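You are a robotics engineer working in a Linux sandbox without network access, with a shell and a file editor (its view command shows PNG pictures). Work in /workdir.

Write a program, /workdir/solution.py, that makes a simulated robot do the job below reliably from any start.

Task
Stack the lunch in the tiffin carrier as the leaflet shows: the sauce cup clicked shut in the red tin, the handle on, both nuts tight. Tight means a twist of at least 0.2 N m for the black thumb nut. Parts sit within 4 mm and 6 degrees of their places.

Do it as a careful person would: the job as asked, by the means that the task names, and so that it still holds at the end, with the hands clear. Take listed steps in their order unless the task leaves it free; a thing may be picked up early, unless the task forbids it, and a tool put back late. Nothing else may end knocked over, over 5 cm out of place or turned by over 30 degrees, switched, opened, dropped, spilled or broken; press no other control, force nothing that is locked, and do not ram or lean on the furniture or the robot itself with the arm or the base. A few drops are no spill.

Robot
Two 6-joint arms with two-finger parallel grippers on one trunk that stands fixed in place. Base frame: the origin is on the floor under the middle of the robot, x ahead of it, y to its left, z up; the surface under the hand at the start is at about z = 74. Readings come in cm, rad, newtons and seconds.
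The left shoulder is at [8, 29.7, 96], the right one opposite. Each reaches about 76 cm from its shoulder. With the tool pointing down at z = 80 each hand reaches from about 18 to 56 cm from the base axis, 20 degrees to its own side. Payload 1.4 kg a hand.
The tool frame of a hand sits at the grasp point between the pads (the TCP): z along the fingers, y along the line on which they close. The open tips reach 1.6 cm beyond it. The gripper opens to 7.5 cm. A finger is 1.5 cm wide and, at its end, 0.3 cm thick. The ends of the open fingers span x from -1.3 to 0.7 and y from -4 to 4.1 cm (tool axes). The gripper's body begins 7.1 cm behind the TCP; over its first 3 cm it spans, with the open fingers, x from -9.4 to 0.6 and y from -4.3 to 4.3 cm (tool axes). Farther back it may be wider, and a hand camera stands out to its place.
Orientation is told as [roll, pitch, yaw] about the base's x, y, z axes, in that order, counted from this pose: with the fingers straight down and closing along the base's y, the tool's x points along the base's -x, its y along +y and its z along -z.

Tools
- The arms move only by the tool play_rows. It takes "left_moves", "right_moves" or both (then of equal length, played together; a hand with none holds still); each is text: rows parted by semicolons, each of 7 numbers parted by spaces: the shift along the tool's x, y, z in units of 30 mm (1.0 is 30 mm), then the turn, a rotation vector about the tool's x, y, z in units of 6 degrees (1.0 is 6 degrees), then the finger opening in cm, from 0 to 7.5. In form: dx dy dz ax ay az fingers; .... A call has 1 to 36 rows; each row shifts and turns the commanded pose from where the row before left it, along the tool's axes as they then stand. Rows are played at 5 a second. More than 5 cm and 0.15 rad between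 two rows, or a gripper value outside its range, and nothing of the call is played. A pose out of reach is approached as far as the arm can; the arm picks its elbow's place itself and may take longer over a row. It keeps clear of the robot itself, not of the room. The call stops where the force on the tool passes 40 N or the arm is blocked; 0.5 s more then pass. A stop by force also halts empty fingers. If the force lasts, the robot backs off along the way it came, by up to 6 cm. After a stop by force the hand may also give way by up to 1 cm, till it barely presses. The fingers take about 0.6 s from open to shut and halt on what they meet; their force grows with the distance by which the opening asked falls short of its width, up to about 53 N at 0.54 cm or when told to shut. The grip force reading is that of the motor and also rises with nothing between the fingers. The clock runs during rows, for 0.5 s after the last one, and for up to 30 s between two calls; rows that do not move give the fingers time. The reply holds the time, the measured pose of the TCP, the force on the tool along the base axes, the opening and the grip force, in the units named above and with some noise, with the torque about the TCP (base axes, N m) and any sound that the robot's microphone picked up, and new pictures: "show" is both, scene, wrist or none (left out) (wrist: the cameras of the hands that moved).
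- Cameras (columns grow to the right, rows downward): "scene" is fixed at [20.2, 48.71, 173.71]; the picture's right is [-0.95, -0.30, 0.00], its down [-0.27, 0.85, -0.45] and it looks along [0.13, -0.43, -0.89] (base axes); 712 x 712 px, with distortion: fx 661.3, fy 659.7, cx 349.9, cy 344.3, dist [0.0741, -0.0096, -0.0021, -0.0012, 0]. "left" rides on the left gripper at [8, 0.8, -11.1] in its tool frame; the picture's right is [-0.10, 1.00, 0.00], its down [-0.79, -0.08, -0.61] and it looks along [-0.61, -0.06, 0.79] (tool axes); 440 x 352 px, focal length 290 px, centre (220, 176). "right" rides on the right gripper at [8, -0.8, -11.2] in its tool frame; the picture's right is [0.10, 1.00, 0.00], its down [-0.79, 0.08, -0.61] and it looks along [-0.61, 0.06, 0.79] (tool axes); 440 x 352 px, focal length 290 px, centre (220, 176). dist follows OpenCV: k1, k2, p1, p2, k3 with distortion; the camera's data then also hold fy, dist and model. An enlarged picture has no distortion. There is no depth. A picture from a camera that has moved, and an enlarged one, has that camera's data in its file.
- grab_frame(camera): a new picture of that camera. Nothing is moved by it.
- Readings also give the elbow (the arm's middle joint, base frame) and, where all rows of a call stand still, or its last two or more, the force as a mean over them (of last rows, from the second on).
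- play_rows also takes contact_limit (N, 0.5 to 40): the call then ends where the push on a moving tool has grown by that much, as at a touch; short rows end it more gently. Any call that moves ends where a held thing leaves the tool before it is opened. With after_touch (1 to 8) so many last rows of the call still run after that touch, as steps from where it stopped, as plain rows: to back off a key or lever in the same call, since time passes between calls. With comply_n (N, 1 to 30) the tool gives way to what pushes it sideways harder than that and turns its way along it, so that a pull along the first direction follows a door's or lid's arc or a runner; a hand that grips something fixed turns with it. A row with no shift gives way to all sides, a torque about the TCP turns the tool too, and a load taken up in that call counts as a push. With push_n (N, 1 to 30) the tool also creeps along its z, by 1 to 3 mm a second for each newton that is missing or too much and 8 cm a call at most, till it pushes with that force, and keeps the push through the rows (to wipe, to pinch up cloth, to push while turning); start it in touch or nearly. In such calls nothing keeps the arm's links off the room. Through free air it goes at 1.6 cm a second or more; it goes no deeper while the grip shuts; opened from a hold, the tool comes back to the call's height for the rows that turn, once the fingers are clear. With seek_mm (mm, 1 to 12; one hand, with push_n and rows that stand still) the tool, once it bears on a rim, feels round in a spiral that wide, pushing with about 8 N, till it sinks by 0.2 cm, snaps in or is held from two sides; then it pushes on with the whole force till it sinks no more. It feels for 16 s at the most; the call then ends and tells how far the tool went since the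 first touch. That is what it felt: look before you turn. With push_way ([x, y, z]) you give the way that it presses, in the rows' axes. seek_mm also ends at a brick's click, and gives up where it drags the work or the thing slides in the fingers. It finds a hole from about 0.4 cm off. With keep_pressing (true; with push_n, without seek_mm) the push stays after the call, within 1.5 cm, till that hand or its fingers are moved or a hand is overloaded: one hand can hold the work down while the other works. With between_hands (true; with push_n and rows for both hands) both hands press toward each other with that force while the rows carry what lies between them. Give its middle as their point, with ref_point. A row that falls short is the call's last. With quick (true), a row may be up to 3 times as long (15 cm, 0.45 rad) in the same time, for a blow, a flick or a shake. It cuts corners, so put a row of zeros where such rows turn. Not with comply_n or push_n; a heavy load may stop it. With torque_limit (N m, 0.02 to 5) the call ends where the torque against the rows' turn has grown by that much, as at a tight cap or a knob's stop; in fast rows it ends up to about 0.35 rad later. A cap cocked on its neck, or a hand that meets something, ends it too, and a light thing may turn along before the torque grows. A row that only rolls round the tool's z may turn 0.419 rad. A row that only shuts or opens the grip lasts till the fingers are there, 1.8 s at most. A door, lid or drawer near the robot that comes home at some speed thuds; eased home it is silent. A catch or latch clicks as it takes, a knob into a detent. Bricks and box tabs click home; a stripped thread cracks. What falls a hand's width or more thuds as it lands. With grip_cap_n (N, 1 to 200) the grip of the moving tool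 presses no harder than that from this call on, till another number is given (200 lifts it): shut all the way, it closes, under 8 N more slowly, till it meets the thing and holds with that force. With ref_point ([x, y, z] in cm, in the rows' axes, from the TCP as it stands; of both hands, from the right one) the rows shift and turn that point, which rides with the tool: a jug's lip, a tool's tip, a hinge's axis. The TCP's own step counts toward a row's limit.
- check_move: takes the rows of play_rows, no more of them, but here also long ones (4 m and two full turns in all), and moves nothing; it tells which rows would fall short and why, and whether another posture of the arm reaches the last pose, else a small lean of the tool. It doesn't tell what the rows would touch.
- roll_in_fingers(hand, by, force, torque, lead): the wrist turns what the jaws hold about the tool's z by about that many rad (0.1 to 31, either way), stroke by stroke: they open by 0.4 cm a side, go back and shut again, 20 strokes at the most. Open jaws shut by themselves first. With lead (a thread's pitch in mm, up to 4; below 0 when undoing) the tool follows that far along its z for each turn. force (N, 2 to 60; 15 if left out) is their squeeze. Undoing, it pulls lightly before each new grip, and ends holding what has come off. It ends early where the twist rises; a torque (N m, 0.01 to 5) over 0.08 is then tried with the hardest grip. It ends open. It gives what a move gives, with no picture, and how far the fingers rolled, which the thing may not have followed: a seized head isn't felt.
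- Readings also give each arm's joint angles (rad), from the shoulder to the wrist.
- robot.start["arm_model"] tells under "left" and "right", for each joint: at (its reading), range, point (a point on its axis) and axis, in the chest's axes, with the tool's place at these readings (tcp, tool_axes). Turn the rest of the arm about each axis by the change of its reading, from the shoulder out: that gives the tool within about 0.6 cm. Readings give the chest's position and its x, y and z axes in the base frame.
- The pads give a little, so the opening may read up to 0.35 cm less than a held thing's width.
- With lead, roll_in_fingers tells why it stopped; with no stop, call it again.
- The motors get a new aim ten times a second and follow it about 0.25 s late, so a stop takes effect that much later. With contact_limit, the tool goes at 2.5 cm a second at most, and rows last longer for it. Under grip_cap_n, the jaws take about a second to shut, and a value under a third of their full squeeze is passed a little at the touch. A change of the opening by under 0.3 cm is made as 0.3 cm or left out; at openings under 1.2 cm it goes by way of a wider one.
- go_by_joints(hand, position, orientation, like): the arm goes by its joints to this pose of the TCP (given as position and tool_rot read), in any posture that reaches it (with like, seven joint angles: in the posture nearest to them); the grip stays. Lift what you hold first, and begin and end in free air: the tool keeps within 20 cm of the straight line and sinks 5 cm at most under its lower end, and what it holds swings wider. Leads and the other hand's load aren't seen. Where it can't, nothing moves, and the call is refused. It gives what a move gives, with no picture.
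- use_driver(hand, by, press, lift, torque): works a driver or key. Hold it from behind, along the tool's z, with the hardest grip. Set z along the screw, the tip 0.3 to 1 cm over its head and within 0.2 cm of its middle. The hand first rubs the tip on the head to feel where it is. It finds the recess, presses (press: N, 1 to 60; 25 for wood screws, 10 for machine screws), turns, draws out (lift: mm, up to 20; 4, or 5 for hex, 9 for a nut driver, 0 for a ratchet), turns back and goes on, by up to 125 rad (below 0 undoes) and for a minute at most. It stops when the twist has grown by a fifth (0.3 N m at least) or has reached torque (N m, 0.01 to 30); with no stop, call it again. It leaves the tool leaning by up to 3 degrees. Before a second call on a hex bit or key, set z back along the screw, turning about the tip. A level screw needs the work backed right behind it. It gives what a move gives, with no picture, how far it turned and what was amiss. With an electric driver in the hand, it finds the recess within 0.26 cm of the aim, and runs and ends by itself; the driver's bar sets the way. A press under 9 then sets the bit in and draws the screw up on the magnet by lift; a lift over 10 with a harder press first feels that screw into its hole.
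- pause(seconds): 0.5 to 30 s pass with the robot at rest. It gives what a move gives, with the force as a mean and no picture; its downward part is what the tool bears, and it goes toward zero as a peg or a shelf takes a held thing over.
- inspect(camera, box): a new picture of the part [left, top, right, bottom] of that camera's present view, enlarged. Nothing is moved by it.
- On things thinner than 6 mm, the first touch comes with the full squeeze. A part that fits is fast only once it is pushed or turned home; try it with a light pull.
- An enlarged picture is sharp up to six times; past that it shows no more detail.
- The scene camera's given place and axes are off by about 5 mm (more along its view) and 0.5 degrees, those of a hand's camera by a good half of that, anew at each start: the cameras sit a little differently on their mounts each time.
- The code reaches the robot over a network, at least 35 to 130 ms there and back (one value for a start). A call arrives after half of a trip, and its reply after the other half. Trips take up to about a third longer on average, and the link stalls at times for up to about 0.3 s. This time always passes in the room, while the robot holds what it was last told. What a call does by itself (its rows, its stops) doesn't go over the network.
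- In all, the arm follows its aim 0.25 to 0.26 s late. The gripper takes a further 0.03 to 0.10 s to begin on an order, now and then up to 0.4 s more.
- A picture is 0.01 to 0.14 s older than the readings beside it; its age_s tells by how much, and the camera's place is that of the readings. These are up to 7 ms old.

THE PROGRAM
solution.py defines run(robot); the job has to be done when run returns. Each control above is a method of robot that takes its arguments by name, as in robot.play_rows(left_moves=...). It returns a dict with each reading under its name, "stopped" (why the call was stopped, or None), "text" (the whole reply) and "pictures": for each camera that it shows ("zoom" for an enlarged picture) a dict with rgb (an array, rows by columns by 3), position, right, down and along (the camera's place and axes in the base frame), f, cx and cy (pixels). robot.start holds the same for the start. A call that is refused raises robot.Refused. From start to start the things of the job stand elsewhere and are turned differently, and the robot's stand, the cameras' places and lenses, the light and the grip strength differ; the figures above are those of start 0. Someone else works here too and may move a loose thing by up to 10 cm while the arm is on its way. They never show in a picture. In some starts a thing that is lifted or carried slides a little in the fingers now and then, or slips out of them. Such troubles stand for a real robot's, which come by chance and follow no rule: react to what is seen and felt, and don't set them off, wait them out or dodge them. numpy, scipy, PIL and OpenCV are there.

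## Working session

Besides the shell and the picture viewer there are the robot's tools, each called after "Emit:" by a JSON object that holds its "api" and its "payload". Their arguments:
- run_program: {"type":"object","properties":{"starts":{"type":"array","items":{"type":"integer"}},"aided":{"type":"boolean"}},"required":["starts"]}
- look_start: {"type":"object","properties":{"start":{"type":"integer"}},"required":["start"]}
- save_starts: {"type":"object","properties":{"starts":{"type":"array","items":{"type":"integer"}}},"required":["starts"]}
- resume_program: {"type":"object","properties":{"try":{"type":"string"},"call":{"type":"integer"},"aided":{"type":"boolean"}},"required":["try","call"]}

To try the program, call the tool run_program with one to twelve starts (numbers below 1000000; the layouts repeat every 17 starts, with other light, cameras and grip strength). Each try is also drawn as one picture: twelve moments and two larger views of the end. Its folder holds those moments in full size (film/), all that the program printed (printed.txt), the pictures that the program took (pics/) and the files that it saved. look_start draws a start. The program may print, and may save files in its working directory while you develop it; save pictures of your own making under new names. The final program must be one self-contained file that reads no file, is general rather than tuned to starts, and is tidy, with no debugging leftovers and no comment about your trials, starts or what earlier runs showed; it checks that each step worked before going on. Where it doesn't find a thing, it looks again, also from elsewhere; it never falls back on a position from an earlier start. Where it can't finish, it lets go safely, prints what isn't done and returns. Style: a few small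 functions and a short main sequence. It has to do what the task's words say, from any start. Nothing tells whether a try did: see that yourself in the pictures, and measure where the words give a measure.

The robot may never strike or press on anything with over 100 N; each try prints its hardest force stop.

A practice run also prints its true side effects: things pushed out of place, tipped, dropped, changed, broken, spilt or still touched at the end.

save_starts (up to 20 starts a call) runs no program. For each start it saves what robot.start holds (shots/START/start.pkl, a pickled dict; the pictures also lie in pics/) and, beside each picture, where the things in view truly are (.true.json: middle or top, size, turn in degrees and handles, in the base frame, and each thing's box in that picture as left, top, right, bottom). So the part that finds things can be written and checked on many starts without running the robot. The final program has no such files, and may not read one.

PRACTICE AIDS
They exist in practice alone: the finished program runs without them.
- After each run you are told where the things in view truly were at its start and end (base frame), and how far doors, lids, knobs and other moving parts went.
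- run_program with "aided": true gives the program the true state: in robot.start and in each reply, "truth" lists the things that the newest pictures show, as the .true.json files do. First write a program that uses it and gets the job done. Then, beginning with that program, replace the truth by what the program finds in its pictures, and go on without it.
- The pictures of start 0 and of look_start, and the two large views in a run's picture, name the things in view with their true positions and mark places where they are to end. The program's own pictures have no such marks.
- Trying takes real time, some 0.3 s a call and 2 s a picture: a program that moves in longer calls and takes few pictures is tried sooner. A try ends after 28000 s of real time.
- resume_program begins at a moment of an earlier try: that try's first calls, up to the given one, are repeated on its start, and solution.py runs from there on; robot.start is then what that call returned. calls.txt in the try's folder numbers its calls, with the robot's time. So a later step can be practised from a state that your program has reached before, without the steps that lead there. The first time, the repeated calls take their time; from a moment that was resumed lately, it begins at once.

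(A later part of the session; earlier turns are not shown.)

```bash
cd /workdir && cat src/p3_view.py src/p4_world.py
```

```text
# ---------------------------------------------------------------- fitting a model to a picture
# Poses are given in the camera's frame here.

COLOURS = {  # ranges of hue (degrees), saturation, and brightness relative to the table's
    'yellow': ((32, 65), (0.5, 1), (0.2, 9)),
    'green': ((110, 180), (0.3, 1), (0.1, 9)),
    'red': ((-20, 13), (0.6, 1), (0.15, 9)),
    'blue': ((195, 240), (0.4, 1), (0.3, 9)),
    'cream': ((25, 70), (0.15, 0.55), (0.7, 9)),
    'brown': ((0, 32), (0.35, 0.9), (0.2, 9)),
    'sauce': ((-30, 45), (0.1, 0.9), (0.1, 0.75)),
    'grey': ((-60, 300), (0, 0.3), (0.25, 9)),
    'black': ((-60, 300), (0, 1), (0, 0.45)),
}
DIRECTIONS = 8
RANDOM = np.random.default_rng(0)


def lookup(image, u):
    u = u.astype(np.float32)
    return cv2.remap(image, u[..., 0], u[..., 1], cv2.INTER_LINEAR, borderMode=cv2.BORDER_REPLICATE)


class View:
    """One picture, with the bodies (solid or shape, pose) that may hide things in it."""

    def __init__(self, picture):
        self.rgb, self.f = picture['rgb'], picture['f']
        self.centre = np.array([picture['cx'], picture['cy']]) - 0.5
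        self.size = np.array(self.rgb.shape[1::-1])
        self.image = cv2.GaussianBlur(np.sqrt(self.rgb.astype(np.float32) + 10), (0, 0), 0.7)
        self.hsv = cv2.cvtColor(self.image ** 2 - 9.9, cv2.COLOR_RGB2HSV)
        self.hsv[..., 0] = (self.hsv[..., 0] + 60) % 360 - 60
        self.hsv[..., 2] /= np.percentile(self.hsv[..., 2], 85)
        self.bodies, self.maps = [], {}

    def project(self, X):
        return X[..., :2] / np.maximum(X[..., 2:], 0.5) * self.f + self.centre

    def inside(self, u):
        return ((u > 3) & (u < self.size - 4)).all(-1)

    def samples(self, shape, T, edges, spacing):
        """Points on those edges of a shape that face the camera: place in the shape, pixel, normal, sign, weight."""
        step = max(spacing * np.linalg.norm(apply(T, shape.middle)) / self.f, 0.06)
        X, along, out, sign, weight = shape.sample(edges, inv(T)[:3, 3], step)
        u = self.project(apply(T, X))
        tangent = self.project(apply(T, X + 0.01 * along)) - u
        normal = tangent[:, ::-1] * [1, -1] / (np.linalg.norm(tangent, axis=1)[:, None] + 1e-9)
        return X, u, normal, sign * np.sign(((self.project(apply(T, X + 0.01 * out)) - u) * normal).sum(1)), weight

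    def points(self, shape, T, spacing=4):
        """The samples that are in sight, and their share."""
        samples = self.samples(shape, T, shape.edges, spacing)
        keep = self.inside(samples[1]) & in_sight(apply(T, samples[0]), self.bodies)
        return [column[keep] for column in samples] + [samples[4] @ keep / samples[4].sum()]

    def motion(self, T, X):
        """How the pixels of the points move with a small twist of the shape: points by 2 by 6."""
        moves = [np.broadcast_to(e, X.shape) for e in np.eye(3)] + [np.cross(e, X) for e in np.eye(3)]
        u = self.project(apply(T, X))
        return np.stack([self.project(apply(T, X + 1e-4 * move)) - u for move in moves], -1) / 1e-4

    def edge_maps(self, slack):
        """For each direction, how clearly an edge of that direction runs within the slack of each pixel."""
        if slack not in self.maps:
            dx, dy = (cv2.Sobel(self.image, cv2.CV_32F, *order) / 8 for order in ((1, 0), (0, 1)))
            tensor = ((dx + 1j * dy) ** 2).sum(2)
            strength = np.abs(tensor) / (np.abs(tensor) + 0.06)
            disc = cv2.getStructuringElement(cv2.MORPH_ELLIPSE, (2 * slack - 1,) * 2)
            maps = [strength * np.cos(np.angle(tensor) / 2 - k * np.pi / DIRECTIONS) ** 8 for k in range(DIRECTIONS)]
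            maps = np.array([cv2.GaussianBlur(cv2.dilate(m, disc), (0, 0), 0.6 * slack) for m in maps])
            self.maps[slack] = np.pad(maps - 0.7 * np.roll(maps, DIRECTIONS // 2, 0), ((0, 0), (1, 1), (1, 1)))
        return self.maps[slack]

    def edge_score(self, u, normal, weight, slack):
        """How well each set of pixels lies on edges."""
        k = np.round(np.arctan2(normal[:, 1], normal[:, 0]) / np.pi * DIRECTIONS).astype(int) % DIRECTIONS
        u = (u + 1.5).astype(int).clip(0, self.size + 1)
        return self.edge_maps(slack)[k, u[..., 1], u[..., 0]] @ weight / weight.sum()

    def paint_score(self, shape, T, moves=np.zeros((1, 3))):
        """For each shift of the shape, the share of the shape's painted points that show their colour."""
        score = np.ones(len(moves))
        for edge, colour in shape.paint:
            X = self.samples(shape, T, [edge], 10)[0]
            if len(X) < 3:
                return 0 * score
            seen = lookup(self.hsv, self.project(apply(T, X + moves[:, None])))
            low, high = np.array(COLOURS[colour]).T
            score = np.minimum(score, ((seen >= low) & (seen <= high)).all(-1).mean(1))
        return score

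    def nearest_edges(self, u, normal, sign, reach):
        """For each point the offset of the likeliest edge along its normal, and that edge's strength."""
        d = np.arange(-np.ceil(reach) - 1, np.ceil(reach) + 1.1, 0.5)
        across = u[:, None] + normal[:, None] * d[:, None]
        profile = np.mean([lookup(self.image, across + k * normal[:, None, ::-1] * [1, -1]) for k in range(-2, 3)], 0)
        rise = profile[:, 2:] - profile[:, :-2]
        strength = np.linalg.norm(rise, axis=2) * np.where(rise.sum(2) * sign[:, None] < 0, 0.15, 1)
        before, at, after, d = strength[:, :-2], strength[:, 1:-1], strength[:, 2:], d[2:-2]
        peaks = at * ((at >= before) & (at >= after))
        best = np.arange(len(u)), (np.sqrt(peaks) * np.exp(-(d / reach) ** 2)).argmax(1)
        between = 0.25 * np.clip((before - after) / (before - 2 * at + after - 1e-9), -1, 1)
        return d[best[1]] + between[best], peaks[best]

    def guess(self, shape, T, S):
        """The best of many twists drawn from the covariance S, narrowed down step by step."""
        root, x = np.linalg.cholesky(S), np.zeros(6)
        J = self.motion(T, self.points(shape, T)[0]) @ root
        if len(J) < 8:
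            return x
        sway, axes = np.linalg.eigh(np.einsum('nik,nil->kl', J, J) / len(J))
        sway, width = np.sqrt(sway.clip(1e-9)), 1.2
        for slack, count in ((8, 12000), (4, 6000), (2, 3000)):
            if sway.max() > 1.5 * slack or slack == 2:
                at = T @ pose(*(root @ x).reshape(2, 3))
                X, u, normal, _, weight, _ = self.points(shape, at, spacing=6)
                if len(X) < 8:
                    break
                moves = RANDOM.normal(size=(count, 6)) * width @ axes.T
                moves[0] = 0
                score = self.edge_score(u + np.tensordot(moves @ root.T, self.motion(at, X), (1, 2)), normal, weight, slack)
                x = x + moves[np.argmax(score - 0.01 * ((x + moves) ** 2).sum(1))]
                width = np.minimum(1.0, slack / sway)
        return root @ x

    def fit(self, shape, T, S):
        """Fits the shape near T. Gives the twist, its covariance, the share of points on edges and the share in sight."""
        x, prior = self.guess(shape, T, S), np.linalg.inv(S)
        blur = np.hypot(0.5, 0.025 * self.f / np.linalg.norm(T[:3, 3]))
        for reach in blur * np.array([6, 5, 4, 3, 3]):
            at = T @ pose(x[:3], x[3:])
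            X, u, normal, sign, weight, share = self.points(shape, at)
            if len(X) < 12:
                return x, S, 0.0, 0.0
            offset, strength = self.nearest_edges(u, normal, sign, reach)
            J = np.einsum('ni,nik->nk', normal, self.motion(at, X))
            offset, trust = offset + J @ x, weight * np.minimum(strength / 0.4, 1) * min(1, 40 / len(X)) / blur ** 2
            for _ in range(5):
                w = trust / (1 + ((offset - J @ x) / (0.25 * reach)) ** 2)
                covariance = np.linalg.inv(prior + J.T @ (J * w[:, None]))
                x = covariance @ J.T @ (w * offset)
        hits = (np.abs(offset - J @ x) < 1.5 * blur) * np.clip(strength / 0.15 - 0.6, 0, 1)
        telling = [hits @ w / w.sum() for w in (weight, 1.0 * (weight > 1)) if w.sum() > 11]
        return x, covariance, min(telling[0], telling[-1] + 0.2) if telling else 0.0, share

    def candidates(self, shape, T, reach):
        """Rough poses of a shape that rests within reach of T, the likeliest first."""
        tile, found = min(reach, 5.0), []
        step = min(0.5, reach / 6)
        grid = np.array([(x, y, 0) for x in spread(-tile, tile, step) for y in spread(-tile, tile, step)])
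        for x, y in itertools.product(np.arange(tile - reach, reach, 2 * tile), repeat=2):
            middle = T @ pose((x, y, 0))
            tops = apply(middle, grid + (0, 0, min(shape.height, 5)))
            places = grid[self.inside(self.project(tops)) & in_sight(tops, self.bodies if shape.radius < 6 else ())]
            slack = int(np.clip(1.5 + 0.5 * step * self.f / np.linalg.norm(middle[:3, 3]), 3, 6))
            here = []
            for yaw in np.arange(0, shape.period or 0.01, 0.08) if len(places) else ():
                at, moves = middle @ level(0, 0, 0, yaw), places @ level(0, 0, 0, yaw)[:3, :3]
                moves = moves[self.paint_score(shape, at, moves) > 0.5]
                if len(moves):
                    X, _, normal, _, weight = self.samples(shape, at, shape.edges, 8)
                    score = self.edge_score(self.project(apply(at, X + moves[:, None])), normal, weight, slack)
                    here.append((score.max(), at @ pose(moves[score.argmax()])))
            found += sorted(here, key=lambda c: -c[0])[:1]
        return [T for score, T in sorted(found, key=lambda c: -c[0]) if score > 0.1]


def in_sight(X, bodies, eye=np.zeros(3)):
    """Which of the points no body hides from the eye."""
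    free = np.ones(len(X), bool)
    rays = (X - eye) / np.linalg.norm(X - eye, axis=1)[:, None]
    for body, T in bodies:
        middle = apply(T, body.middle) - eye
        if (middle @ middle - (rays @ middle) ** 2 < body.size ** 2).any():
            back = inv(T)
            free &= ~body.hides(apply(back, X), apply(back, eye))
    return free


# ---------------------------------------------------------------- what is known about the scene

RESTING = np.array([0.3, 0.3, 0.02, 0.002, 0.002, 0.04])
FOUND = np.array([0.6, 0.6, 0.05, 0.002, 0.002, 0.08])
HELD = np.array([0.25, 0.25, 0.2, 0.03, 0.03, 0.04])
SEATED = np.array([0.1, 0.1, 0.05, 0.004, 0.004, 0.012])
RIGID = np.array([0.01, 0.01, 0.01, 0.001, 0.001, 0.001])
GOOD_FIT = 0.6


class Filter:
    """A Gaussian estimate of named groups of small errors."""

    def __init__(self):
        self.mean, self.cov, self.groups = np.zeros(0), np.zeros((0, 0)), {}

    def __getitem__(self, name):
        return self.mean[self.groups[name]]

    def renew(self, name, sigma, kept=0.0):
        """Forgets a group, all but the kept share of it."""
        if name not in self.groups:
            self.groups[name] = len(self.mean) + np.arange(len(sigma))
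            self.mean, self.cov = np.pad(self.mean, (0, len(sigma))), np.pad(self.cov, (0, len(sigma)))
        i, scale = self.groups[name], np.ones(len(self.mean))
        scale[i] = kept
        self.mean *= scale
        self.cov *= np.outer(scale, scale)
        self.loosen(name, sigma * np.sqrt(1 - np.square(kept)))

    def loosen(self, name, sigma):
        self.cov[self.groups[name], self.groups[name]] += np.square(sigma)

    def jacobian(self, predict, names):
        """The pose that predict gives, and how it twists with the errors of the named groups."""
        T, J = predict(), np.zeros((6, len(self.mean)))
        for i in np.concatenate([self.groups[name] for name in set(names)]):
            self.mean[i] += 1e-5
            D = inv(T) @ predict()
            self.mean[i] -= 1e-5
            J[:, i] = np.r_[D[:3, 3], D[2, 1], D[0, 2], D[1, 0]] / 1e-5
        return T, J

    def update(self, J, before, x, after):
        """Takes in that a twist with the covariance before was fitted as x, with the covariance after."""
        gain = self.cov @ J.T @ np.linalg.inv(before)
        self.mean += gain @ x
        self.cov += gain @ (after - before) @ gain.T
        self.cov = (self.cov + self.cov.T) / 2


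class World:
    """The arms and the things. A thing rests on the table, or rides on an arm or on another thing."""

    def __init__(self, robot):
        self.robot, self.errors, self.things = robot, Filter(), {}
        self.arms = {side: Arm(self, side) for side in ('left', 'right')}

    def pose(self, name):
        if name in self.arms:
            return self.arms[name].tool()
        carrier, T = self.things[name]
        T = T @ pose(*self.errors[name].reshape(2, 3))
        return self.pose(carrier) @ T if carrier else T

    def groups(self, name):
        """The groups of errors that a pose depends on."""
        if name in self.arms:
            return self.arms[name].groups
        return [name] + self.groups(self.things[name][0]) if name else []

    def put(self, name, T, sigma, carrier=None):
        self.things[name] = carrier, inv(self.pose(carrier)) @ T if carrier else T
        self.errors.renew(name, sigma)

    def load(self, arm):
        return [name for name, (carrier, _) in self.things.items() if carrier == arm.side]

    def off_trays(self, X):
        """How far each point lies outside the trays; inside one, it is below 0."""
        return np.min([np.abs(apply(inv(self.pose(tray)), X)[..., :2]).max(-1) for tray in TRAYS], 0) - TRAY_HALF

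    def floor(self, name, place):
        """The height at which a thing rests at a place."""
        off = set(TRAYS) <= set(self.things) and self.off_trays(place) > 0
        return TABLE if off or name in ('frame', *TRAYS) else TABLE + TRAY_FLOOR

    def bodies(self, without=()):
        """The shapes of the things and the parts of the arms, with their poses."""
        bodies = [(SHAPES[name], self.pose(name)) for name in self.things if name not in without]
        return bodies + [part for side, arm in self.arms.items() if side not in without for part in arm.parts()]

    def expect(self, arm, name):
        """A thing's pose as the arm's camera should see it, the Jacobian, and the covariance."""
        T, J = self.errors.jacobian(lambda: inv(arm.eye()) @ self.pose(name), arm.groups + self.groups(name))
        S = J @ self.errors.cov @ J.T + np.diag(SHAPES[name].error * np.array([0.7] * 3 + [0.1] * 3)) ** 2
        ray = inv(T)[:3, 3] * SHAPES[name].error / SHAPES[name].radius
        S[:3, :3] += np.outer(ray, ray)
        return T, J, S

    def doubt(self, name, base):
        """How unsure the place of a thing's rim is, sideways, as seen from another thing."""
        _, J = self.errors.jacobian(lambda: inv(self.pose(base)) @ self.pose(name), self.groups(base) + self.groups(name))
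        lever = ROD * (SHAPES[name].period > 0)
        return np.sqrt(np.diag(J @ self.errors.cov @ J.T) @ [1, 1, 0, 0, 0, lever ** 2])

    def aim(self, view, arm, name):
        """Tells the view what may hide the thing."""
        back, itself = inv(arm.eye()), ('frame', *RODS) if name in ('frame', *RODS) else [name]
        view.bodies = [(body, back @ T) for body, T in self.bodies(itself) if body is not CAMERA]

    def measure(self, view, arm, name):
        """Fits a thing near its expected pose. Gives True if it is there, False if not, None if it is out of sight."""
        self.aim(view, arm, name)
        T, J, S = self.expect(arm, name)
        x, covariance, hits, share = view.fit(SHAPES[name], T, S)
        vague = np.trace(S[:3, :3]) > 1
        if share < (0.5 if vague else 0.15 if name == 'frame' else 0.25):
            return None
        good = bool(hits > GOOD_FIT + 0.1 * vague and x @ np.linalg.solve(S, x) < 30)
        if good:
            self.errors.update(J, S, x, covariance)
        return good

    def sightings(self, view, arm, name, centre, reach):
        """Where a thing may rest within reach of the centre, as (share of its edges found, pose), the best first."""
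        shape, fits = SHAPES[name], []
        self.aim(view, arm, name)
        for T in view.candidates(shape, inv(arm.eye()) @ level(*centre[:2], self.floor(name, centre)), reach)[:6]:
            T = arm.eye() @ T
            self.put(name, level(*T[:2, 3], self.floor(name, T[:3, 3]), yaw_of(T)), FOUND)
            T, J, S = self.expect(arm, name)
            x, _, hits, share = view.fit(shape, T, S)
            moved = (self.errors.cov @ J.T @ np.linalg.solve(S, x))[self.errors.groups[name]]
            if share > 0.5 and view.paint_score(shape, T @ pose(x[:3], x[3:]))[0] > 0.5:
                fits.append((hits, self.pose(name) @ pose(moved[:3], moved[3:])))
            del self.things[name]
        return sorted(fits, key=lambda fit: -fit[0])

    def search(self, view, arm, name, centre, reach):
        """Looks for a thing within reach of the centre, and takes it in if an enlarged picture bears it out."""
        for hits, T in self.sightings(view, arm, name, centre, reach)[:3]:
            if hits > GOOD_FIT - 0.1:
                close = arm.picture(apply(T, SHAPES[name].points))
                for hits, T in self.sightings(close, arm, name, T[:3, 3], 0.6):
                    self.put(name, T, FOUND)
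                    if hits > GOOD_FIT + 0.1 and self.measure(close, arm, name):
                        return True
                    del self.things[name]
        return False

    def look(self, arm, names, more=()):
        """Measures things in a picture enlarged on the names, and some more. Gives what measure gives, by name."""
        view = arm.picture(np.vstack([apply(self.pose(name), SHAPES[name].points) for name in names]))
        return {name: self.measure(view, arm, name) for name in sorted({*names, *more}, key=lambda n: (-SHAPES[n].size, n))}

    def obstacles(self, arm, without=()):
        """A function that tells how clear of all else the arm is with its load. The leaflet stands behind the trays."""
        other = self.other(arm)
        cloud = np.vstack([apply(T, body.points) for body, T in self.bodies([*without, *self.load(arm), *self.arms])]
                          + [np.empty((0, 3))])
        robot = np.vstack([apply(T, body.points) for body, T in other.parts() + other.planned])
        robot = robot[:0] if other.side in without else robot
        behind = max([apply(self.pose(tray), SHAPES[tray].points)[:, 0].max() + 8 for tray in TRAYS if tray in self.things]
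                     + [60])

        def clearance(q, width, load=()):
            parts = arm.parts(q, width)
            parts += [(body, parts[0][1] @ T) for body, T in load]
            least = 6.0
            for body, T in parts:
                corners = apply(T, body.points)
                low, high = corners.min(0), corners.max(0)
                least = min(least, low[2] - TABLE, behind - high[0])
                for X, margin in ((cloud, 0), (robot, 2.5)):
                    X = X[((X > low - least - margin) & (X < high + least + margin)).all(1)]
                    if len(X):
                        least = min(least, body.heights(apply(inv(T), X)).max(1).min() - margin)
            return least
        return clearance

    def other(self, arm):
        return self.arms['left' if arm.side == 'right' else 'right']
```

```bash
cd /workdir && cat src/p5_arm.py src/p6_look.py
```

```text
# ---------------------------------------------------------------- an arm

PLAY = np.array([0.12, 0.08, 0.08, 0.12, 0.12, 0.12]) * DEG
PLAY_TRAVEL = np.array([0.005, 0.15, 0.15, 0.1, 0.05, 0.05])
FRICTION = np.array([0.04, 0.18, 0.08, 0.4, 0.4, 0.4]) * DEG
OPEN = 7.5


class Arm:
    """Moves one arm. Poses are true ones: the readings are corrected by the errors that the filter has learnt."""

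    def __init__(self, world, side):
        self.world, self.robot, self.errors, self.side = world, world.robot, world.errors, side
        self.origin = pose(np.add(self.robot.start['chest position'], (6, 30 if side == 'left' else -30, 0)))
        sigmas = dict(base=[0.4, 0.4, 0.6, 0.008, 0.008, 0.008], offsets=[1.5 * DEG] * 6, sag=[0.4 * DEG] * 3,
                      play=PLAY, camera=[0.25] * 3 + [0.005] * 3)
        self.groups = [(side, name) for name in sigmas]
        for name, sigma in sigmas.items():
            self.errors.renew((side, name), np.array(sigma))
        self.q, self.opening, self.mount, self.drag, self.planned = None, OPEN, None, np.zeros(6), []
        self.read(self.robot.start)
        self.lens = self.view(self.robot.start['pictures'][side])

    def read(self, reply):
        R = Rotation.from_euler('xyz', reply[self.side + '_tool_rot'])
        self.reading = pose(reply[self.side + '_position'], R.as_rotvec()) @ DOWN
        q = joints(inv(self.origin) @ self.reading)
        if self.q is not None:
            self.errors.renew((self.side, 'play'), PLAY, np.exp(-np.abs(q - self.q) / PLAY_TRAVEL))
        self.q, self.width = q, reply[self.side + '_grip_width']
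        return reply

    def base(self):
        return self.origin @ pose(*self.errors[self.side, 'base'].reshape(2, 3))

    def joint_errors(self, q):
        upper, fore, hand = np.sin([q[1], q[1] + q[2] - BEND, q[1] + q[2] + q[3]])
        sag = self.errors[self.side, 'sag'] * [upper + 0.7 * fore + 0.2 * hand, fore + 0.3 * hand, hand]
        return self.errors[self.side, 'offsets'] + self.errors[self.side, 'play'] + np.r_[0, sag, 0, 0]

    def tool(self):
        return self.base() @ links(self.q + self.joint_errors(self.q))[3]

    def eye(self):
        return self.tool() @ self.mount @ pose(*self.errors[self.side, 'camera'].reshape(2, 3))

    def solve(self, T):
        """The joint readings at which the tool truly has the pose T."""
        q = joints(inv(self.base()) @ T)
        return q - self.joint_errors(q)

    def parts(self, q=None, width=None):
        """The arm's solids with their poses, the hand's body first."""
        q, width = self.q if q is None else q, self.width if width is None else width
        *limbs, tool = self.base() @ np.array(links(q + self.joint_errors(q)))
        fingers = [(finger, tool @ pose((0, s * width / 2, 0))) for s, finger in zip((-1, 1), FINGERS)]
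        return [(part, tool) for part in (*HAND, CAMERA)] + fingers + list(zip(ARM, limbs))

    def cargo(self):
        """The hull of what the hand holds, with its pose in the tool's frame."""
        return [(Block(SHAPES[name].points, step=9), inv(self.tool()) @ self.world.pose(name)) for name in self.world.load(self)]

    @contextmanager
    def imagined(self, T):
        """Lets the arm stand at T in thought."""
        q, self.q = self.q, self.solve(T)
        yield
        self.q = q

    def view(self, picture):
        axes = Rotation.from_matrix(np.c_[picture['right'], picture['down'], picture['along']])
        self.mount = inv(self.reading) @ pose(picture['position'], axes.as_rotvec())
        return View(picture)

    def picture(self, points=None):
        """A new picture, enlarged on the points if they fill only a small part of it."""
        if points is not None:
            size = self.lens.size
            u = self.lens.project(apply(inv(self.eye()), points)).clip(0, size)
            half = size * np.clip(((np.ptp(u, axis=0) / 2 + 10) / size).max(), 0.11, 0.5)
            middle = np.clip((u.min(0) + u.max(0)) / 2, half, size - half)
            if half[0] < 0.4 * size[0]:
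                corners = np.r_[middle - half, middle + half].round().astype(int).tolist()
                return self.view(self.robot.inspect(camera=self.side, box=corners)['pictures']['zoom'])
        return self.view(self.robot.grab_frame(camera=self.side)['pictures'][self.side])

    def play(self, poses, rest=1, **options):
        """Passes through the poses, a row each, and rests for some rows. Gives the last reply.

        Each joint is aimed ahead by what its friction drags it back.
        """
        path, before, stations = [self.q, *map(self.solve, poses)], self.drag, [self.reading]
        for a, b in zip(path, path[1:]):
            self.drag = self.drag + (FRICTION * np.sign(b - a) - self.drag) * (1 - np.exp(-np.abs(b - a) / (0.15 * DEG)))
            stations.append(self.origin @ links(b + self.drag - before)[3])
        steps = [twist(inv(A) @ B) for A, B in zip(stations, stations[1:])] + [np.zeros(6)] * rest
        rows = [' '.join(f'{v:.4f}' for v in (*step[:3] / 3, *step[3:] / (6 * DEG), self.opening)) for step in steps]
        for i in range(0, len(rows), 36):
            reply = self.read(self.robot.play_rows(**{self.side + '_moves': ';'.join(rows[i:i + 36])}, **options))
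            if reply['stopped']:
                break
        return reply

    def move(self, T, step=1.5, **options):
        """Moves the tool in a straight line. Gives the reply."""
        start = self.tool()
        shift, turn = T[:3, 3] - start[:3, 3], twist(inv(start) @ T)[3:]
        count = int(max(np.linalg.norm(shift) / step, np.linalg.norm(turn) / 0.08)) + 1
        return self.play([pose(shift * t) @ start @ pose(turn=turn * t) for t in np.arange(1, count + 1) / count], **options)

    def settle(self, T, within=0.04):
        """Moves to T and works off what friction leaves of the way."""
        for _ in range(4):
            self.move(T)
            distance, angle = gap(self.tool(), T)
            if distance + 7 * angle < 2 * within:
                break

    def fingers(self, opening, **options):
        self.opening = opening
        return self.play([], rest=5, **options)

    def distance(self, X):
        return np.linalg.norm(np.asarray(X)[..., :2] - self.origin[:2, 3], axis=-1)

    def polar(self, T):
        """A tool pose as radius, heading, height, yaw from the heading, tilt and lean."""
        x, y, z = T[:3, 3] - self.origin[:3, 3]
        lean, pitch, yaw = Rotation.from_matrix((T @ DOWN)[:3, :3]).as_euler('xyz')
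        return np.array([np.hypot(x, y), np.arctan2(y, x), z, wrap(yaw - np.arctan2(y, x)), -pitch, lean])

    def from_polar(self, radius, heading, z, yaw, tilt, lean):
        place = apply(self.origin, (radius * np.cos(heading), radius * np.sin(heading), z))
        return tool_pose(place, heading + yaw, tilt, lean)

    def route(self, T):
        """Poses a row apart on a free way to T, or None. What the hand holds stays level on it."""
        clearance, load = self.world.obstacles(self), self.cargo()
        start, goal = self.polar(self.tool()), self.polar(T)
        scale = np.array([1, 40, 1, 22, 22, 22])

        def leg(a, b):
            count = int(np.linalg.norm((b - a) * scale) / 2) + 2
            return [self.from_polar(*(a + (b - a) * t)) for t in 0.5 - 0.5 * np.cos(np.linspace(0, np.pi, count + 1)[1:])]

        ends = [(E[:3, 3], clearance(self.solve(E), self.width, load)) for E in (self.tool(), T)]

        def free(P):
            needed = min([2.5] + [room - 0.3 + 0.15 * np.linalg.norm(P[:3, 3] - place) for place, room in ends])
            q = self.solve(P)
            return joint_room(q) > min(0, joint_room(self.q) - 0.02) and clearance(q, self.width, load) > needed

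        def detour(count):
            via = [start + (goal - start) * t + RANDOM.normal((-4, 0, 6, 0, 0, 0), (6, 0.25, 5, 0.2, 0, 0))
                   for t in np.sort(RANDOM.uniform(size=count))]
            up, down = ([end + (0, 0, h, 0, 0, 0)] * (h > 1) for end, h in zip((start, goal), RANDOM.uniform(-6, 9, 2).tolist()))
            return up + via + down

        detours = [[]] + [detour(count) for count in [0] * 30 + [1] * 200 + [2] * 300]
        ways = sorted((np.array([start, *via, goal]) for via in detours),
                      key=lambda way: np.linalg.norm(np.diff(way, axis=0) * scale, axis=1).sum())
        for way in ways:
            if all(free(self.from_polar(*via)) for via in way[1:-1]):
                poses = [P for a, b in zip(way, way[1:]) for P in leg(a, b)]
                if all(map(free, poses[::5])) and all(map(free, poses)):
                    return poses
        return None

    def travel(self, T):
        poses = self.route(T)
        if poses is None:
            raise Trouble(f'the {self.side} arm finds no free way')
        if self.play(poses)['stopped']:
            raise Trouble(f'the {self.side} arm was stopped on its way')



# ---------------------------------------------------------------- looking


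def park(arm):
    """Takes the hand up and out to its own side."""
    T = arm.from_polar(23, 0.9 * np.sign(arm.origin[1, 3]), 6, 0, 5 * DEG, 0)
    if gap(arm.tool(), T)[0] > 3:
        arm.travel(T)


def view_poses(arm, centre, distances, slopes, sights):
    """Tool poses in reach from which the camera sees the centre, as (pose, camera place, distance, slope).

    The sight is the angle between the line of view and the tool's z; from 34 degrees on the view runs between the fingers.
    """
    swings = arm.polar(pose(centre))[1] + np.radians(np.arange(-90, 91, 15))
    for distance, slope, sight, yaw in itertools.product(distances, np.radians(slopes), np.radians(sights), swings):
        eye = centre - distance * np.array([np.cos(slope) * np.cos(yaw), np.cos(slope) * np.sin(yaw), -np.sin(slope)])
        T = tool_pose(eye, yaw, np.pi / 2 - slope - sight) @ pose(-arm.mount[:3, 3])
        if joint_room(arm.solve(T)) > 0.05 and arm.polar(T)[0] > 17 and eye[0] > 8:
            yield T, eye, distance, slope


def go_to_first(arm, poses):
    """Travels to the first of the poses to which there is a free way. Tells whether there was one."""
    clearance, load = arm.world.obstacles(arm), arm.cargo()
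    free = (T for T in poses if joint_room(arm.solve(T)) > 0.04 and clearance(arm.solve(T), arm.width, load) > 1.5)
    for T in itertools.islice(free, 5):
        if arm.route(T):
            arm.travel(T)
            return True
    return False


def good_views(arm, names, elsewhere=False):
    """Tool poses from which the arm's camera sees the things, the best first."""
    world = arm.world
    centre = np.mean([apply(world.pose(name), SHAPES[name].middle) for name in names], 0)
    bodies = {name: world.bodies([name, arm.side, 'frame', *RODS]) for name in names}
    now = centre - arm.eye()[:3, 3]

    def worth(T, eye, distance, slope):
        q, seen = arm.solve(T), []
        fingers = [part for part in arm.parts(q) if part[0] in FINGERS]
        for name, others in bodies.items():
            shape, P = SHAPES[name], world.pose(name)
            X, *_, weight = shape.sample(shape.edges, apply(inv(P), eye), 0.8)
            X = apply(P, X)
            shown = arm.lens.inside(arm.lens.project(apply(inv(T @ arm.mount), X))) & in_sight(X, others + fingers, eye)
            seen.append(min(shown @ weight ** 2 / (weight @ weight), 0.8))
        alike = (centre - eye) @ now / distance / np.linalg.norm(now)
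        ease = distance / 100 + 0.25 * abs(slope - 42 * DEG) + 0.02 * abs(q[4:]).sum()
        return (seen[0] + 2 * np.mean(seen)) / 2 - ease - elsewhere * np.exp(6 * (alike - 1))

    options = view_poses(arm, centre, (27, 33, 39, 45, 51), (25, 35, 45, 55, 65), (20, 30))
    return [view[0] for view in sorted(options, key=lambda view: -worth(*view))]


def watch(arm, names, elsewhere=False):
    return go_to_first(arm, good_views(arm, names, elsewhere))


def overlook(arm, centre):
    """Brings the arm's camera high over a place, with the fingers above the height of the rods."""
    options = view_poses(arm, np.r_[centre[:2], TABLE + 2], (36, 40, 44, 48), (45, 52, 60, 68, 76), [19])
    options = [view for view in options if view[0][2, 3] > TABLE + ROD_TOP + 5 and view[0][0, 3] < 46]
    options.sort(key=lambda view: view[2] / 20 + abs(view[3] - 58 * DEG) + 0.3 * abs(arm.solve(view[0])[4:]).sum())
    return go_to_first(arm, [view[0] for view in options])


def nearest_arm(world, place):
    return min(world.arms.values(), key=lambda arm: arm.distance(place))


def find(world, name, centre, reach):
    """Finds a thing near the centre: from where the camera is, then from other places and farther around."""
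    world.things.pop(name, None)
    arm = nearest_arm(world, centre)
    for attempt in range(12):
        if attempt:
            angle = 2.4 * attempt
            aim = centre[:2] + (attempt > 1) * min(4 + 1.5 * attempt, 18) * np.array([np.cos(angle), np.sin(angle)])
            arm = nearest_arm(world, aim)
            park(world.other(arm))
            if not overlook(arm, aim):
                continue
        view = arm.picture()
        for known in list(world.things):
            world.measure(view, arm, known)
        if world.search(view, arm, name, centre, reach + 10 * (attempt > 5)):
            return
    raise Trouble(f'the {name} is not to be seen')


def survey(world):
    """Finds all things. Each arm begins ahead of itself; a tin leads to its tray, and the tray to the rest."""
    place = lambda name: world.pose(name)[:3, 3]
    for arm in world.arms.values():
        park(arm)
    for side, tin, tray, others in (('right', 'red tin', 'brown tray', ('lid', 'handle')),
                                    ('left', 'yellow tin', 'grey tray', ('green tin', 'cap', 'cup', *NUTS))):
        ahead = apply(world.arms[side].origin, (34, -10, 0))
        park(world.other(world.arms[side]))
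        overlook(world.arms[side], ahead)
        find(world, tin, ahead, 25)
        find(world, tray, place(tin), 15)
        for name in others:
            find(world, name, place(tray), 15)
    find(world, 'frame', (place('grey tray') + place('brown tray')) / 2, 15)
```

```bash
cd /workdir && cat src/p7_plan.py src/p8_skills.py src/p9_job.py
```

```text
# ---------------------------------------------------------------- planning

TIN_GRIP = Grip(width=0.33, opening=1.8, tips=3.35, force=200)
NUT_GRIP = Grip(width=2.6, opening=3.9, tips=0.4, force=200)
GRIPS = {'frame': Grip(0.58, 3.0, 13.0, 200), 'yellow tin': TIN_GRIP, 'green tin': TIN_GRIP, 'red tin': TIN_GRIP,
         'cup': Grip(4.1, 5.2, 1.05, 12), 'cap': Grip(4.8, 5.9, 0.25, 12), 'lid': Grip(3.0, 4.6, 1.6, 200),
         'handle': Grip(1.6, 5.0, 6.1, 200), 'first nut': NUT_GRIP, 'second nut': NUT_GRIP}
# In the leaflet's order: on what each part sits and how high, the two heights at which it is lined up on its
# way down, and what else shows where its seat is.
SEATS = {'yellow tin': Seat('frame', 0.6, (17.0, 16.1), RODS),
         'green tin': Seat('frame', 5.2, (17.0, 16.1), RODS),
         'red tin': Seat('frame', 9.8, (17.0, 16.1), RODS),
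         'cup': Seat('red tin', 0.7, (6.2, 1.9), ('red tin',)),
         'cap': Seat('cup', 2.1, (5.6, 3.3), ('red tin',)),
         'lid': Seat('red tin', 4.4, (10.2, 5.6), ('red tin',)),
         'handle': Seat('frame', 14.5, (20.4, 19.55), RODS),
         'first nut': Seat('first rod', -0.3, (1.4, 0.4), ('first rod', 'handle')),
         'second nut': Seat('second rod', -0.3, (1.4, 0.4), ('second rod', 'handle'))}
Carry = namedtuple('Carry', 'cost arm grasp turn')


def lift_of(name):
    """How far over its grasp the hand is clear of a thing."""
    return SHAPES[name].height - GRIPS[name].tips + 2.4


def grasps(name, tilts):
    """The tool poses in which a thing can be held, in the thing's own frame."""
    around = np.radians(np.arange(0, 360, 15))
    across = around[np.abs(np.sin(around)) > 0.7]
    if 'tin' in name:
        spots = [(5.35 * np.cos(a), 5.35 * np.sin(a), a + s * np.pi / 2) for a in across for s in (-1, 1)]
    elif name == 'frame':
        spots = [(x, 0, a) for x in (-ROD, ROD) for a in across]
    else:
        spots = [(0, 0, a) for a in (around[::12] if name == 'handle' else around)]
    from_pads = pose((0 if name in NUTS else 0.4, 0, -0.7))
    upright = [tool_pose((x, y, GRIPS[name].tips + 0.9 * np.cos(tilt) + np.sin(tilt)), yaw, tilt) @ from_pads
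               for tilt in np.radians(tilts) for x, y, yaw in spots]
    leans = np.radians((0, -15, 15, -30, 30) if name == 'handle' else [0])
    return [pose((0, 0, 7.4), (lean, 0, 0)) @ pose((0, 0, -7.4)) @ G for lean in leans for G in upright]


def alike(name):
    """The turns that leave a thing the same."""
    return [level(0, 0, 0, a) for a in np.arange(0, 6.28, SHAPES[name].period or 15 * DEG)]


def strain(arm, without):
    """A function that tells how awkward it is to work at a tool pose and to rise from it; infinite if impossible."""
    clearance, known = arm.world.obstacles(arm, [arm.world.other(arm).side, *without]), {}

    def cost(T, width, rise):
        qs = [arm.solve(raised(T, h)) for h in (0, rise / 2, rise)]
        room = min(map(joint_room, qs))
        if room < 0.04:
            return np.inf
        free = min(clearance(q, width) for q in qs)
        return 0.1 / room + 0.5 / free + (1 + T[2, 2]) * 3 if free > 0.15 else np.inf

    def remembered(T, width, rise):
        key = (*T.round(2).ravel(), width, rise)
        if key not in known:
            known[key] = cost(T, width, rise)
        return known[key]
    return remembered


def best_carry(world, name, start, goal, rise, tilts=(0, 10, 20, 30)):
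    """The easiest way for one arm to take a thing from start to goal, where it may be turned to suit."""
    best, grip = Carry(np.inf, None, None, None), GRIPS[name]
    for arm in world.arms.values():
        costs = strain(arm, [name])
        for G in grasps(name, tilts):
            taking = costs(start @ G, grip.opening, lift_of(name))
            for turn in alike(name) if taking < best.cost else ():
                total = taking + costs(goal @ turn @ G, grip.opening, rise)
                if total < best.cost:
                    best = Carry(total, arm, G, turn)
    return best


def seat_pose(world, name, height=None):
    seat = SEATS[name]
    return raised(level(*world.pose(seat.base)[:3, 3], yaw_of(world.pose(seat.base))), seat.height if height is None else height)


def carry_to_seat(world, name, start):
    rise = SEATS[name].stations[0] + 0.6 - SEATS[name].height
    return best_carry(world, name, start, seat_pose(world, name), rise, (0,) if name in NUTS else (0, 10, 20, 30))


def places_between_trays(world, margin):
    """Places on a grid that lie so far inside the outline of both trays, and so on the table."""
    hull = ConvexHull(np.vstack([apply(world.pose(tray), SHAPES[tray].points)[:, :2] for tray in TRAYS]))
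    X = np.array([(x, y, TABLE) for x in range(15, 66) for y in range(-50, 41)], float)
    return X[(X[:, :2] @ hull.equations[:, :2].T + hull.equations[:, 2]).max(1) < -margin]


def stands(world):
    """Poses for the frame at which the hands can work on its top, the best first."""
    X, (left, right), now = places_between_trays(world, 4.5), world.arms.values(), world.pose('frame')
    X, options = X[world.off_trays(X) > 9.5], []
    for yaw in np.radians(np.arange(-90, 90, 15)):
        along = ROD * np.array([np.cos(yaw), np.sin(yaw), 0])
        rods = np.max([np.minimum(left.distance(X + s * along), right.distance(X + s * along)) for s in (-1, 1)], 0)
        cost = (3 * (rods - 36.5).clip(0) + 0.7 * (left.distance(X) - 44).clip(0) + (right.distance(X) - 42).clip(0)
                + (33 - X[:, 0]).clip(0) + 2 * abs(np.sin(yaw - 0.2)) + 0.1 * np.linalg.norm(X - now[:3, 3], axis=1))
        options.append((cost.min(), level(*X[cost.argmin()], yaw)))
    return [T for _, T in sorted(options, key=lambda option: option[0])]


def relay(world, name):
    """A free spot from which a part can be taken to its seat, and the carry that brings it there."""
    start, size = world.pose(name), SHAPES[name].radius
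    X = places_between_trays(world, size)
    room = np.min([np.linalg.norm(X[:, :2] - world.pose(other)[:2, 3], axis=1) - SHAPES[other].radius
                   for other in world.things if other not in (name, *TRAYS)], 0) - size
    X = X[(np.abs(world.off_trays(X)) > size + 2) & (room > 3)]
    order = np.argsort(np.maximum(*(arm.distance(X) for arm in world.arms.values())))
    options, tried = [], []
    for place in X[order]:
        if len(options) < 3 and len(tried) < 14 and all(np.linalg.norm(place - other) > 5 for other in tried):
            tried.append(place)
            for yaw in (0, np.pi / 2) if SHAPES[name].period else (0,):
                spot = level(*place[:2], world.floor(name, place), yaw)
                there = best_carry(world, name, start, spot, lift_of(name))
                if there.arm and (onward := carry_to_seat(world, name, spot)).arm:
                    options.append((there.cost + onward.cost, spot, there))
    if not options:
        raise Trouble(f'the {name} is out of reach')
    return min(options, key=lambda option: option[0])[1:]


def add_rods(world):
    for rod, x in zip(RODS, (ROD, -ROD)):
        world.put(rod, world.pose('frame') @ pose((x, 0, ROD_TOP)), RIGID, 'frame')


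# ---------------------------------------------------------------- handling

TOUCH = 12


def holds(arm, name):
    return GRIPS[name].width * 0.8 - 0.12 < arm.width < GRIPS[name].width + 0.35


def take(arm, name, G):
    """Grips a thing with the tool at G on it."""
    world, grip, planned = arm.world, GRIPS[name], arm.world.pose(name)
    park(world.other(arm))
    arm.fingers(grip.opening)
    arm.travel(raised(planned @ G, lift_of(name)))
    for height in (lift_of(name), 1.5):
        arm.settle(raised(world.pose(name) @ G, height), 0.15)
        world.errors.loosen(name, RESTING / 2)
        seen = world.look(arm, [name])[name]
        if seen is False or gap(world.pose(name), planned)[0] > 1.5:
            raise Trouble(f'the {name} is not where it was')
    if arm.move(world.pose(name) @ G, 0.5, contact_limit=TOUCH)['stopped']:
        raise Trouble(f'the fingers met something at the {name}')
    arm.settle(world.pose(name) @ G, 0.06)
    arm.fingers(0, grip_cap_n=grip.force)
    if not holds(arm, name):
        raise Trouble(f'the fingers missed the {name}')
    world.put(name, world.pose(name), HELD, arm.side)


def lift(arm, name, height):
    arm.move(raised(arm.tool(), height), 0.8)
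    if not holds(arm, name) or arm.world.look(arm, [name])[name] is False:
        raise Trouble(f'the {name} has slipped')


def tool_for(arm, name, T):
    """The tool pose that gives the held thing the pose T."""
    return T @ inv(arm.world.pose(name)) @ arm.tool()


def lower(arm, name, goal, heights):
    """Lowers the held thing through goal(height) for each of the heights. Tells whether nothing stopped it."""
    for height in heights:
        T = tool_for(arm, name, goal(height))
        if arm.move(T, 0.4, contact_limit=TOUCH)['stopped'] or arm.tool()[2, 3] > T[2, 3] + 0.3:
            return False
    return True


def let_go(arm, name, T, rise, carrier=None):
    """Opens the fingers on a thing that now rests at T, and rises from it."""
    arm.fingers(GRIPS[name].opening)
    arm.world.put(name, T, HELD if carrier else RESTING, carrier)
    arm.move(raised(arm.tool(), rise), 1.0)
    spread_fingers(arm)


def spread_fingers(arm):
    """Opens the empty hand wide where there is room, so that its camera has a free view."""
    if arm.opening < OPEN and arm.world.obstacles(arm)(arm.q, OPEN) > 0.8:
        arm.fingers(OPEN)


def move_frame(world):
    """Draws the frame by one rod to where the hands reach its top."""
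    start = world.pose('frame')
    for goal in stands(world):
        carry = best_carry(world, 'frame', start, goal, lift_of('frame'))
        if carry.arm:
            break
    else:
        raise Trouble('the frame is out of reach')
    arm, goal = carry.arm, goal @ carry.turn
    take(arm, 'frame', carry.grasp)
    shift, turn = goal[:3, 3] - start[:3, 3], wrap(yaw_of(goal) - yaw_of(start))
    way = [pose(shift * t) @ start @ level(0, 0, 0, turn * t) @ carry.grasp
           for t in np.linspace(0, 1, 2 + int(np.linalg.norm(shift) + 14 * abs(turn)))]
    arm.move(raised(way[0], 1.2), 0.5)
    arm.play([raised(T, 1.2) for T in way])
    arm.move(way[-1], 0.4)
    let_go(arm, 'frame', goal, lift_of('frame'))
    world.errors.loosen('frame', 2 * RESTING)
    watch(arm, ['frame'])
    if not world.look(arm, ['frame'])['frame']:
        find(world, 'frame', goal[:3, 3], 10)
    add_rods(world)


def set_down(arm, name, spot):
    """Puts the held thing down on a free spot."""
    arm.travel(tool_for(arm, name, raised(spot, 3)))
    arm.world.errors.loosen(name, HELD)
    arm.world.look(arm, [name])
    lower(arm, name, lambda height: raised(spot, height), (1.0, 0.4, 0.0))
    let_go(arm, name, spot, lift_of(name))


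def fetch(world, name):
    """Takes up a part so that it can be seated, if need be by way of a spot that both arms reach."""
    carry = carry_to_seat(world, name, world.pose(name))
    if not carry.arm:
        spot, carry = relay(world, name)
        take(carry.arm, name, carry.grasp)
        lift(carry.arm, name, 4)
        set_down(carry.arm, name, spot @ carry.turn)
        carry = carry_to_seat(world, name, world.pose(name))
    if not carry.arm:
        raise Trouble(f'the {name} is out of reach')
    take(carry.arm, name, carry.grasp)
    lift(carry.arm, name, 4)
    return carry


def stack(world):
    """The frame and what is on it."""
    return [name for name in world.things if 'frame' in world.groups(name)]


def post_watcher(arm, name, goal, elsewhere=False):
    """Brings the other arm's camera to where it sees the held part come down on its seat."""
    seat, watcher = SEATS[name], arm.world.other(arm)
    way = [tool_for(arm, name, goal(height)) for height in spread(seat.stations[0], seat.height, 4)]
    spread_fingers(watcher)
    with arm.imagined(way[0]):
        views = good_views(watcher, [name, *seat.marks], elsewhere)
    arm.planned = [part for T in way for part in arm.parts(arm.solve(T))]
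    try:
        go_to_first(watcher, views)
    finally:
        arm.planned = []


def observe(arm, name):
    """Measures a part and its seat with both cameras. Tells whether both were seen."""
    world, marks = arm.world, SEATS[name].marks
    seen = [world.look(eye, [name, *marks], stack(world)) for eye in (world.other(arm), arm)]
    return any(s[name] for s in seen) and any(s[mark] for s in seen for mark in marks)


def miss(world, name, T):
    """How far a part's two ends are from those of the pose T: sideways, and in height."""
    ends = np.array([(x, 0, 3) for x in (-1, 1)]) * (min(SHAPES[name].radius, ROD), 0, SHAPES[name].period > 0)
    off = apply(world.pose(name), ends) - apply(T, ends)
    return np.linalg.norm(off[:, :2], axis=1).max(), np.abs(off[:, 2]).max()


def line_up(arm, name, goal, height):
    """Steers the held part to goal(height). Where one line of view leaves doubt, the watcher takes another."""
    world = arm.world
    for attempt in range(10):
        arm.settle(tool_for(arm, name, goal(height)))
        seen = observe(arm, name)
        if not seen or world.doubt(name, SEATS[name].base) > 0.075 + 0.015 * attempt:
            world.errors.loosen(name, HELD * (not seen))
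            post_watcher(arm, name, goal, elsewhere=True)
            seen = observe(arm, name)
        aside, above = miss(world, name, goal(height))
        if seen and aside < 0.06 + 0.005 * attempt and above < 0.15:
            return
    raise Trouble(f'the {name} could not be lined up')


def bring(carry, name):
    """Carries the held part over its seat and lines it up there. Gives its pose for each height."""
    arm, world, seat = carry.arm, carry.arm.world, SEATS[name]
    goal = lambda height: seat_pose(world, name, height) @ carry.turn
    over = lambda: tool_for(arm, name, goal(seat.stations[0] + 0.6))
    radius, heading, z, *angles = arm.polar(over())
    go_to_first(arm, [arm.from_polar(max(radius - back, 20), heading + swing * np.sign(arm.origin[1, 3]), z + up, *angles)
                      for swing in (0.15, 0.4, 0.7) for up in (0, 3, 6) for back in (12, 16)])
    post_watcher(arm, name, goal)
    world.errors.loosen('frame', RESTING / 2)
    if not any(world.look(world.other(arm), stack(world)).values()):
        raise Trouble('the frame is not where it was')
    world.look(world.other(arm), seat.marks, stack(world))
    arm.travel(over())
    world.errors.loosen(name, HELD)
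    for height in seat.stations:
        line_up(arm, name, goal, height)
    return goal


# ---------------------------------------------------------------- the steps of the job

def check_seated(arm, name, goal):
    """Makes sure that a part that was let go sits in its place."""
    world, height = arm.world, SEATS[name].height
    world.errors.loosen('frame', RESTING / 2)
    for attempt in range(3):
        if attempt:
            watch(world.other(arm), [name], elsewhere=True)
        if observe(arm, name):
            T = world.pose(name)
            aside, above = miss(world, name, goal(height))
            if aside < 0.4 and above < 0.25 and T[2, 2] > np.cos(4 * DEG):
                return world.put(name, level(*T[:2, 3], goal(height)[2, 3], yaw_of(T)), SEATED, 'frame')
    raise Trouble(f'the {name} does not sit right')


def seat_part(world, name):
    """Takes a part, lines it up over its seat and lets it down there."""
    carry, seat = fetch(world, name), SEATS[name]
    arm, goal, height = carry.arm, bring(carry, name), seat.stations[1]
    if seat.base == 'frame':
        entered = lower(arm, name, goal, height - np.array([0.5, 1.1, 1.9]))
        height -= 1.9
        world.errors.loosen(name, HELD)
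        world.errors.loosen('frame', RESTING / 4)
        if not entered or not observe(arm, name) or max(miss(world, name, goal(height))) > 0.7:
            raise Trouble(f'the {name} missed a rod')
        lower(arm, name, goal, spread(height, seat.height + 1.0, 4)[1:])
    lower(arm, name, goal, seat.height + np.array([0.6, 0.3, 0.0]))
    let_go(arm, name, goal(seat.height), seat.stations[0] - seat.height, 'frame')
    check_seated(arm, name, goal)
    return arm


def press_cap(arm):
    """Presses the cap home with the shut fingers, harder each time until it snaps."""
    world = arm.world
    arm.fingers(0, grip_cap_n=200)
    top = apply(world.pose('cap'), (0, 0, SHAPES['cap'].height))
    on_cap = pose(top - apply(arm.tool(), (0, 0, 1.6))) @ arm.tool()
    for height in (4, 1, 0.2):
        arm.settle(raised(on_cap, height), 0.08)
    down = (-arm.tool()[2, :3]).round(3).tolist()
    snapped = any('snap' in arm.play([], rest=15, push_n=force, push_way=down)['text'] for force in (12, 20, 30))
    arm.settle(raised(on_cap, 6), 0.3)
    spread_fingers(arm)
    if not snapped:
        raise Trouble('the cap did not click shut')
```

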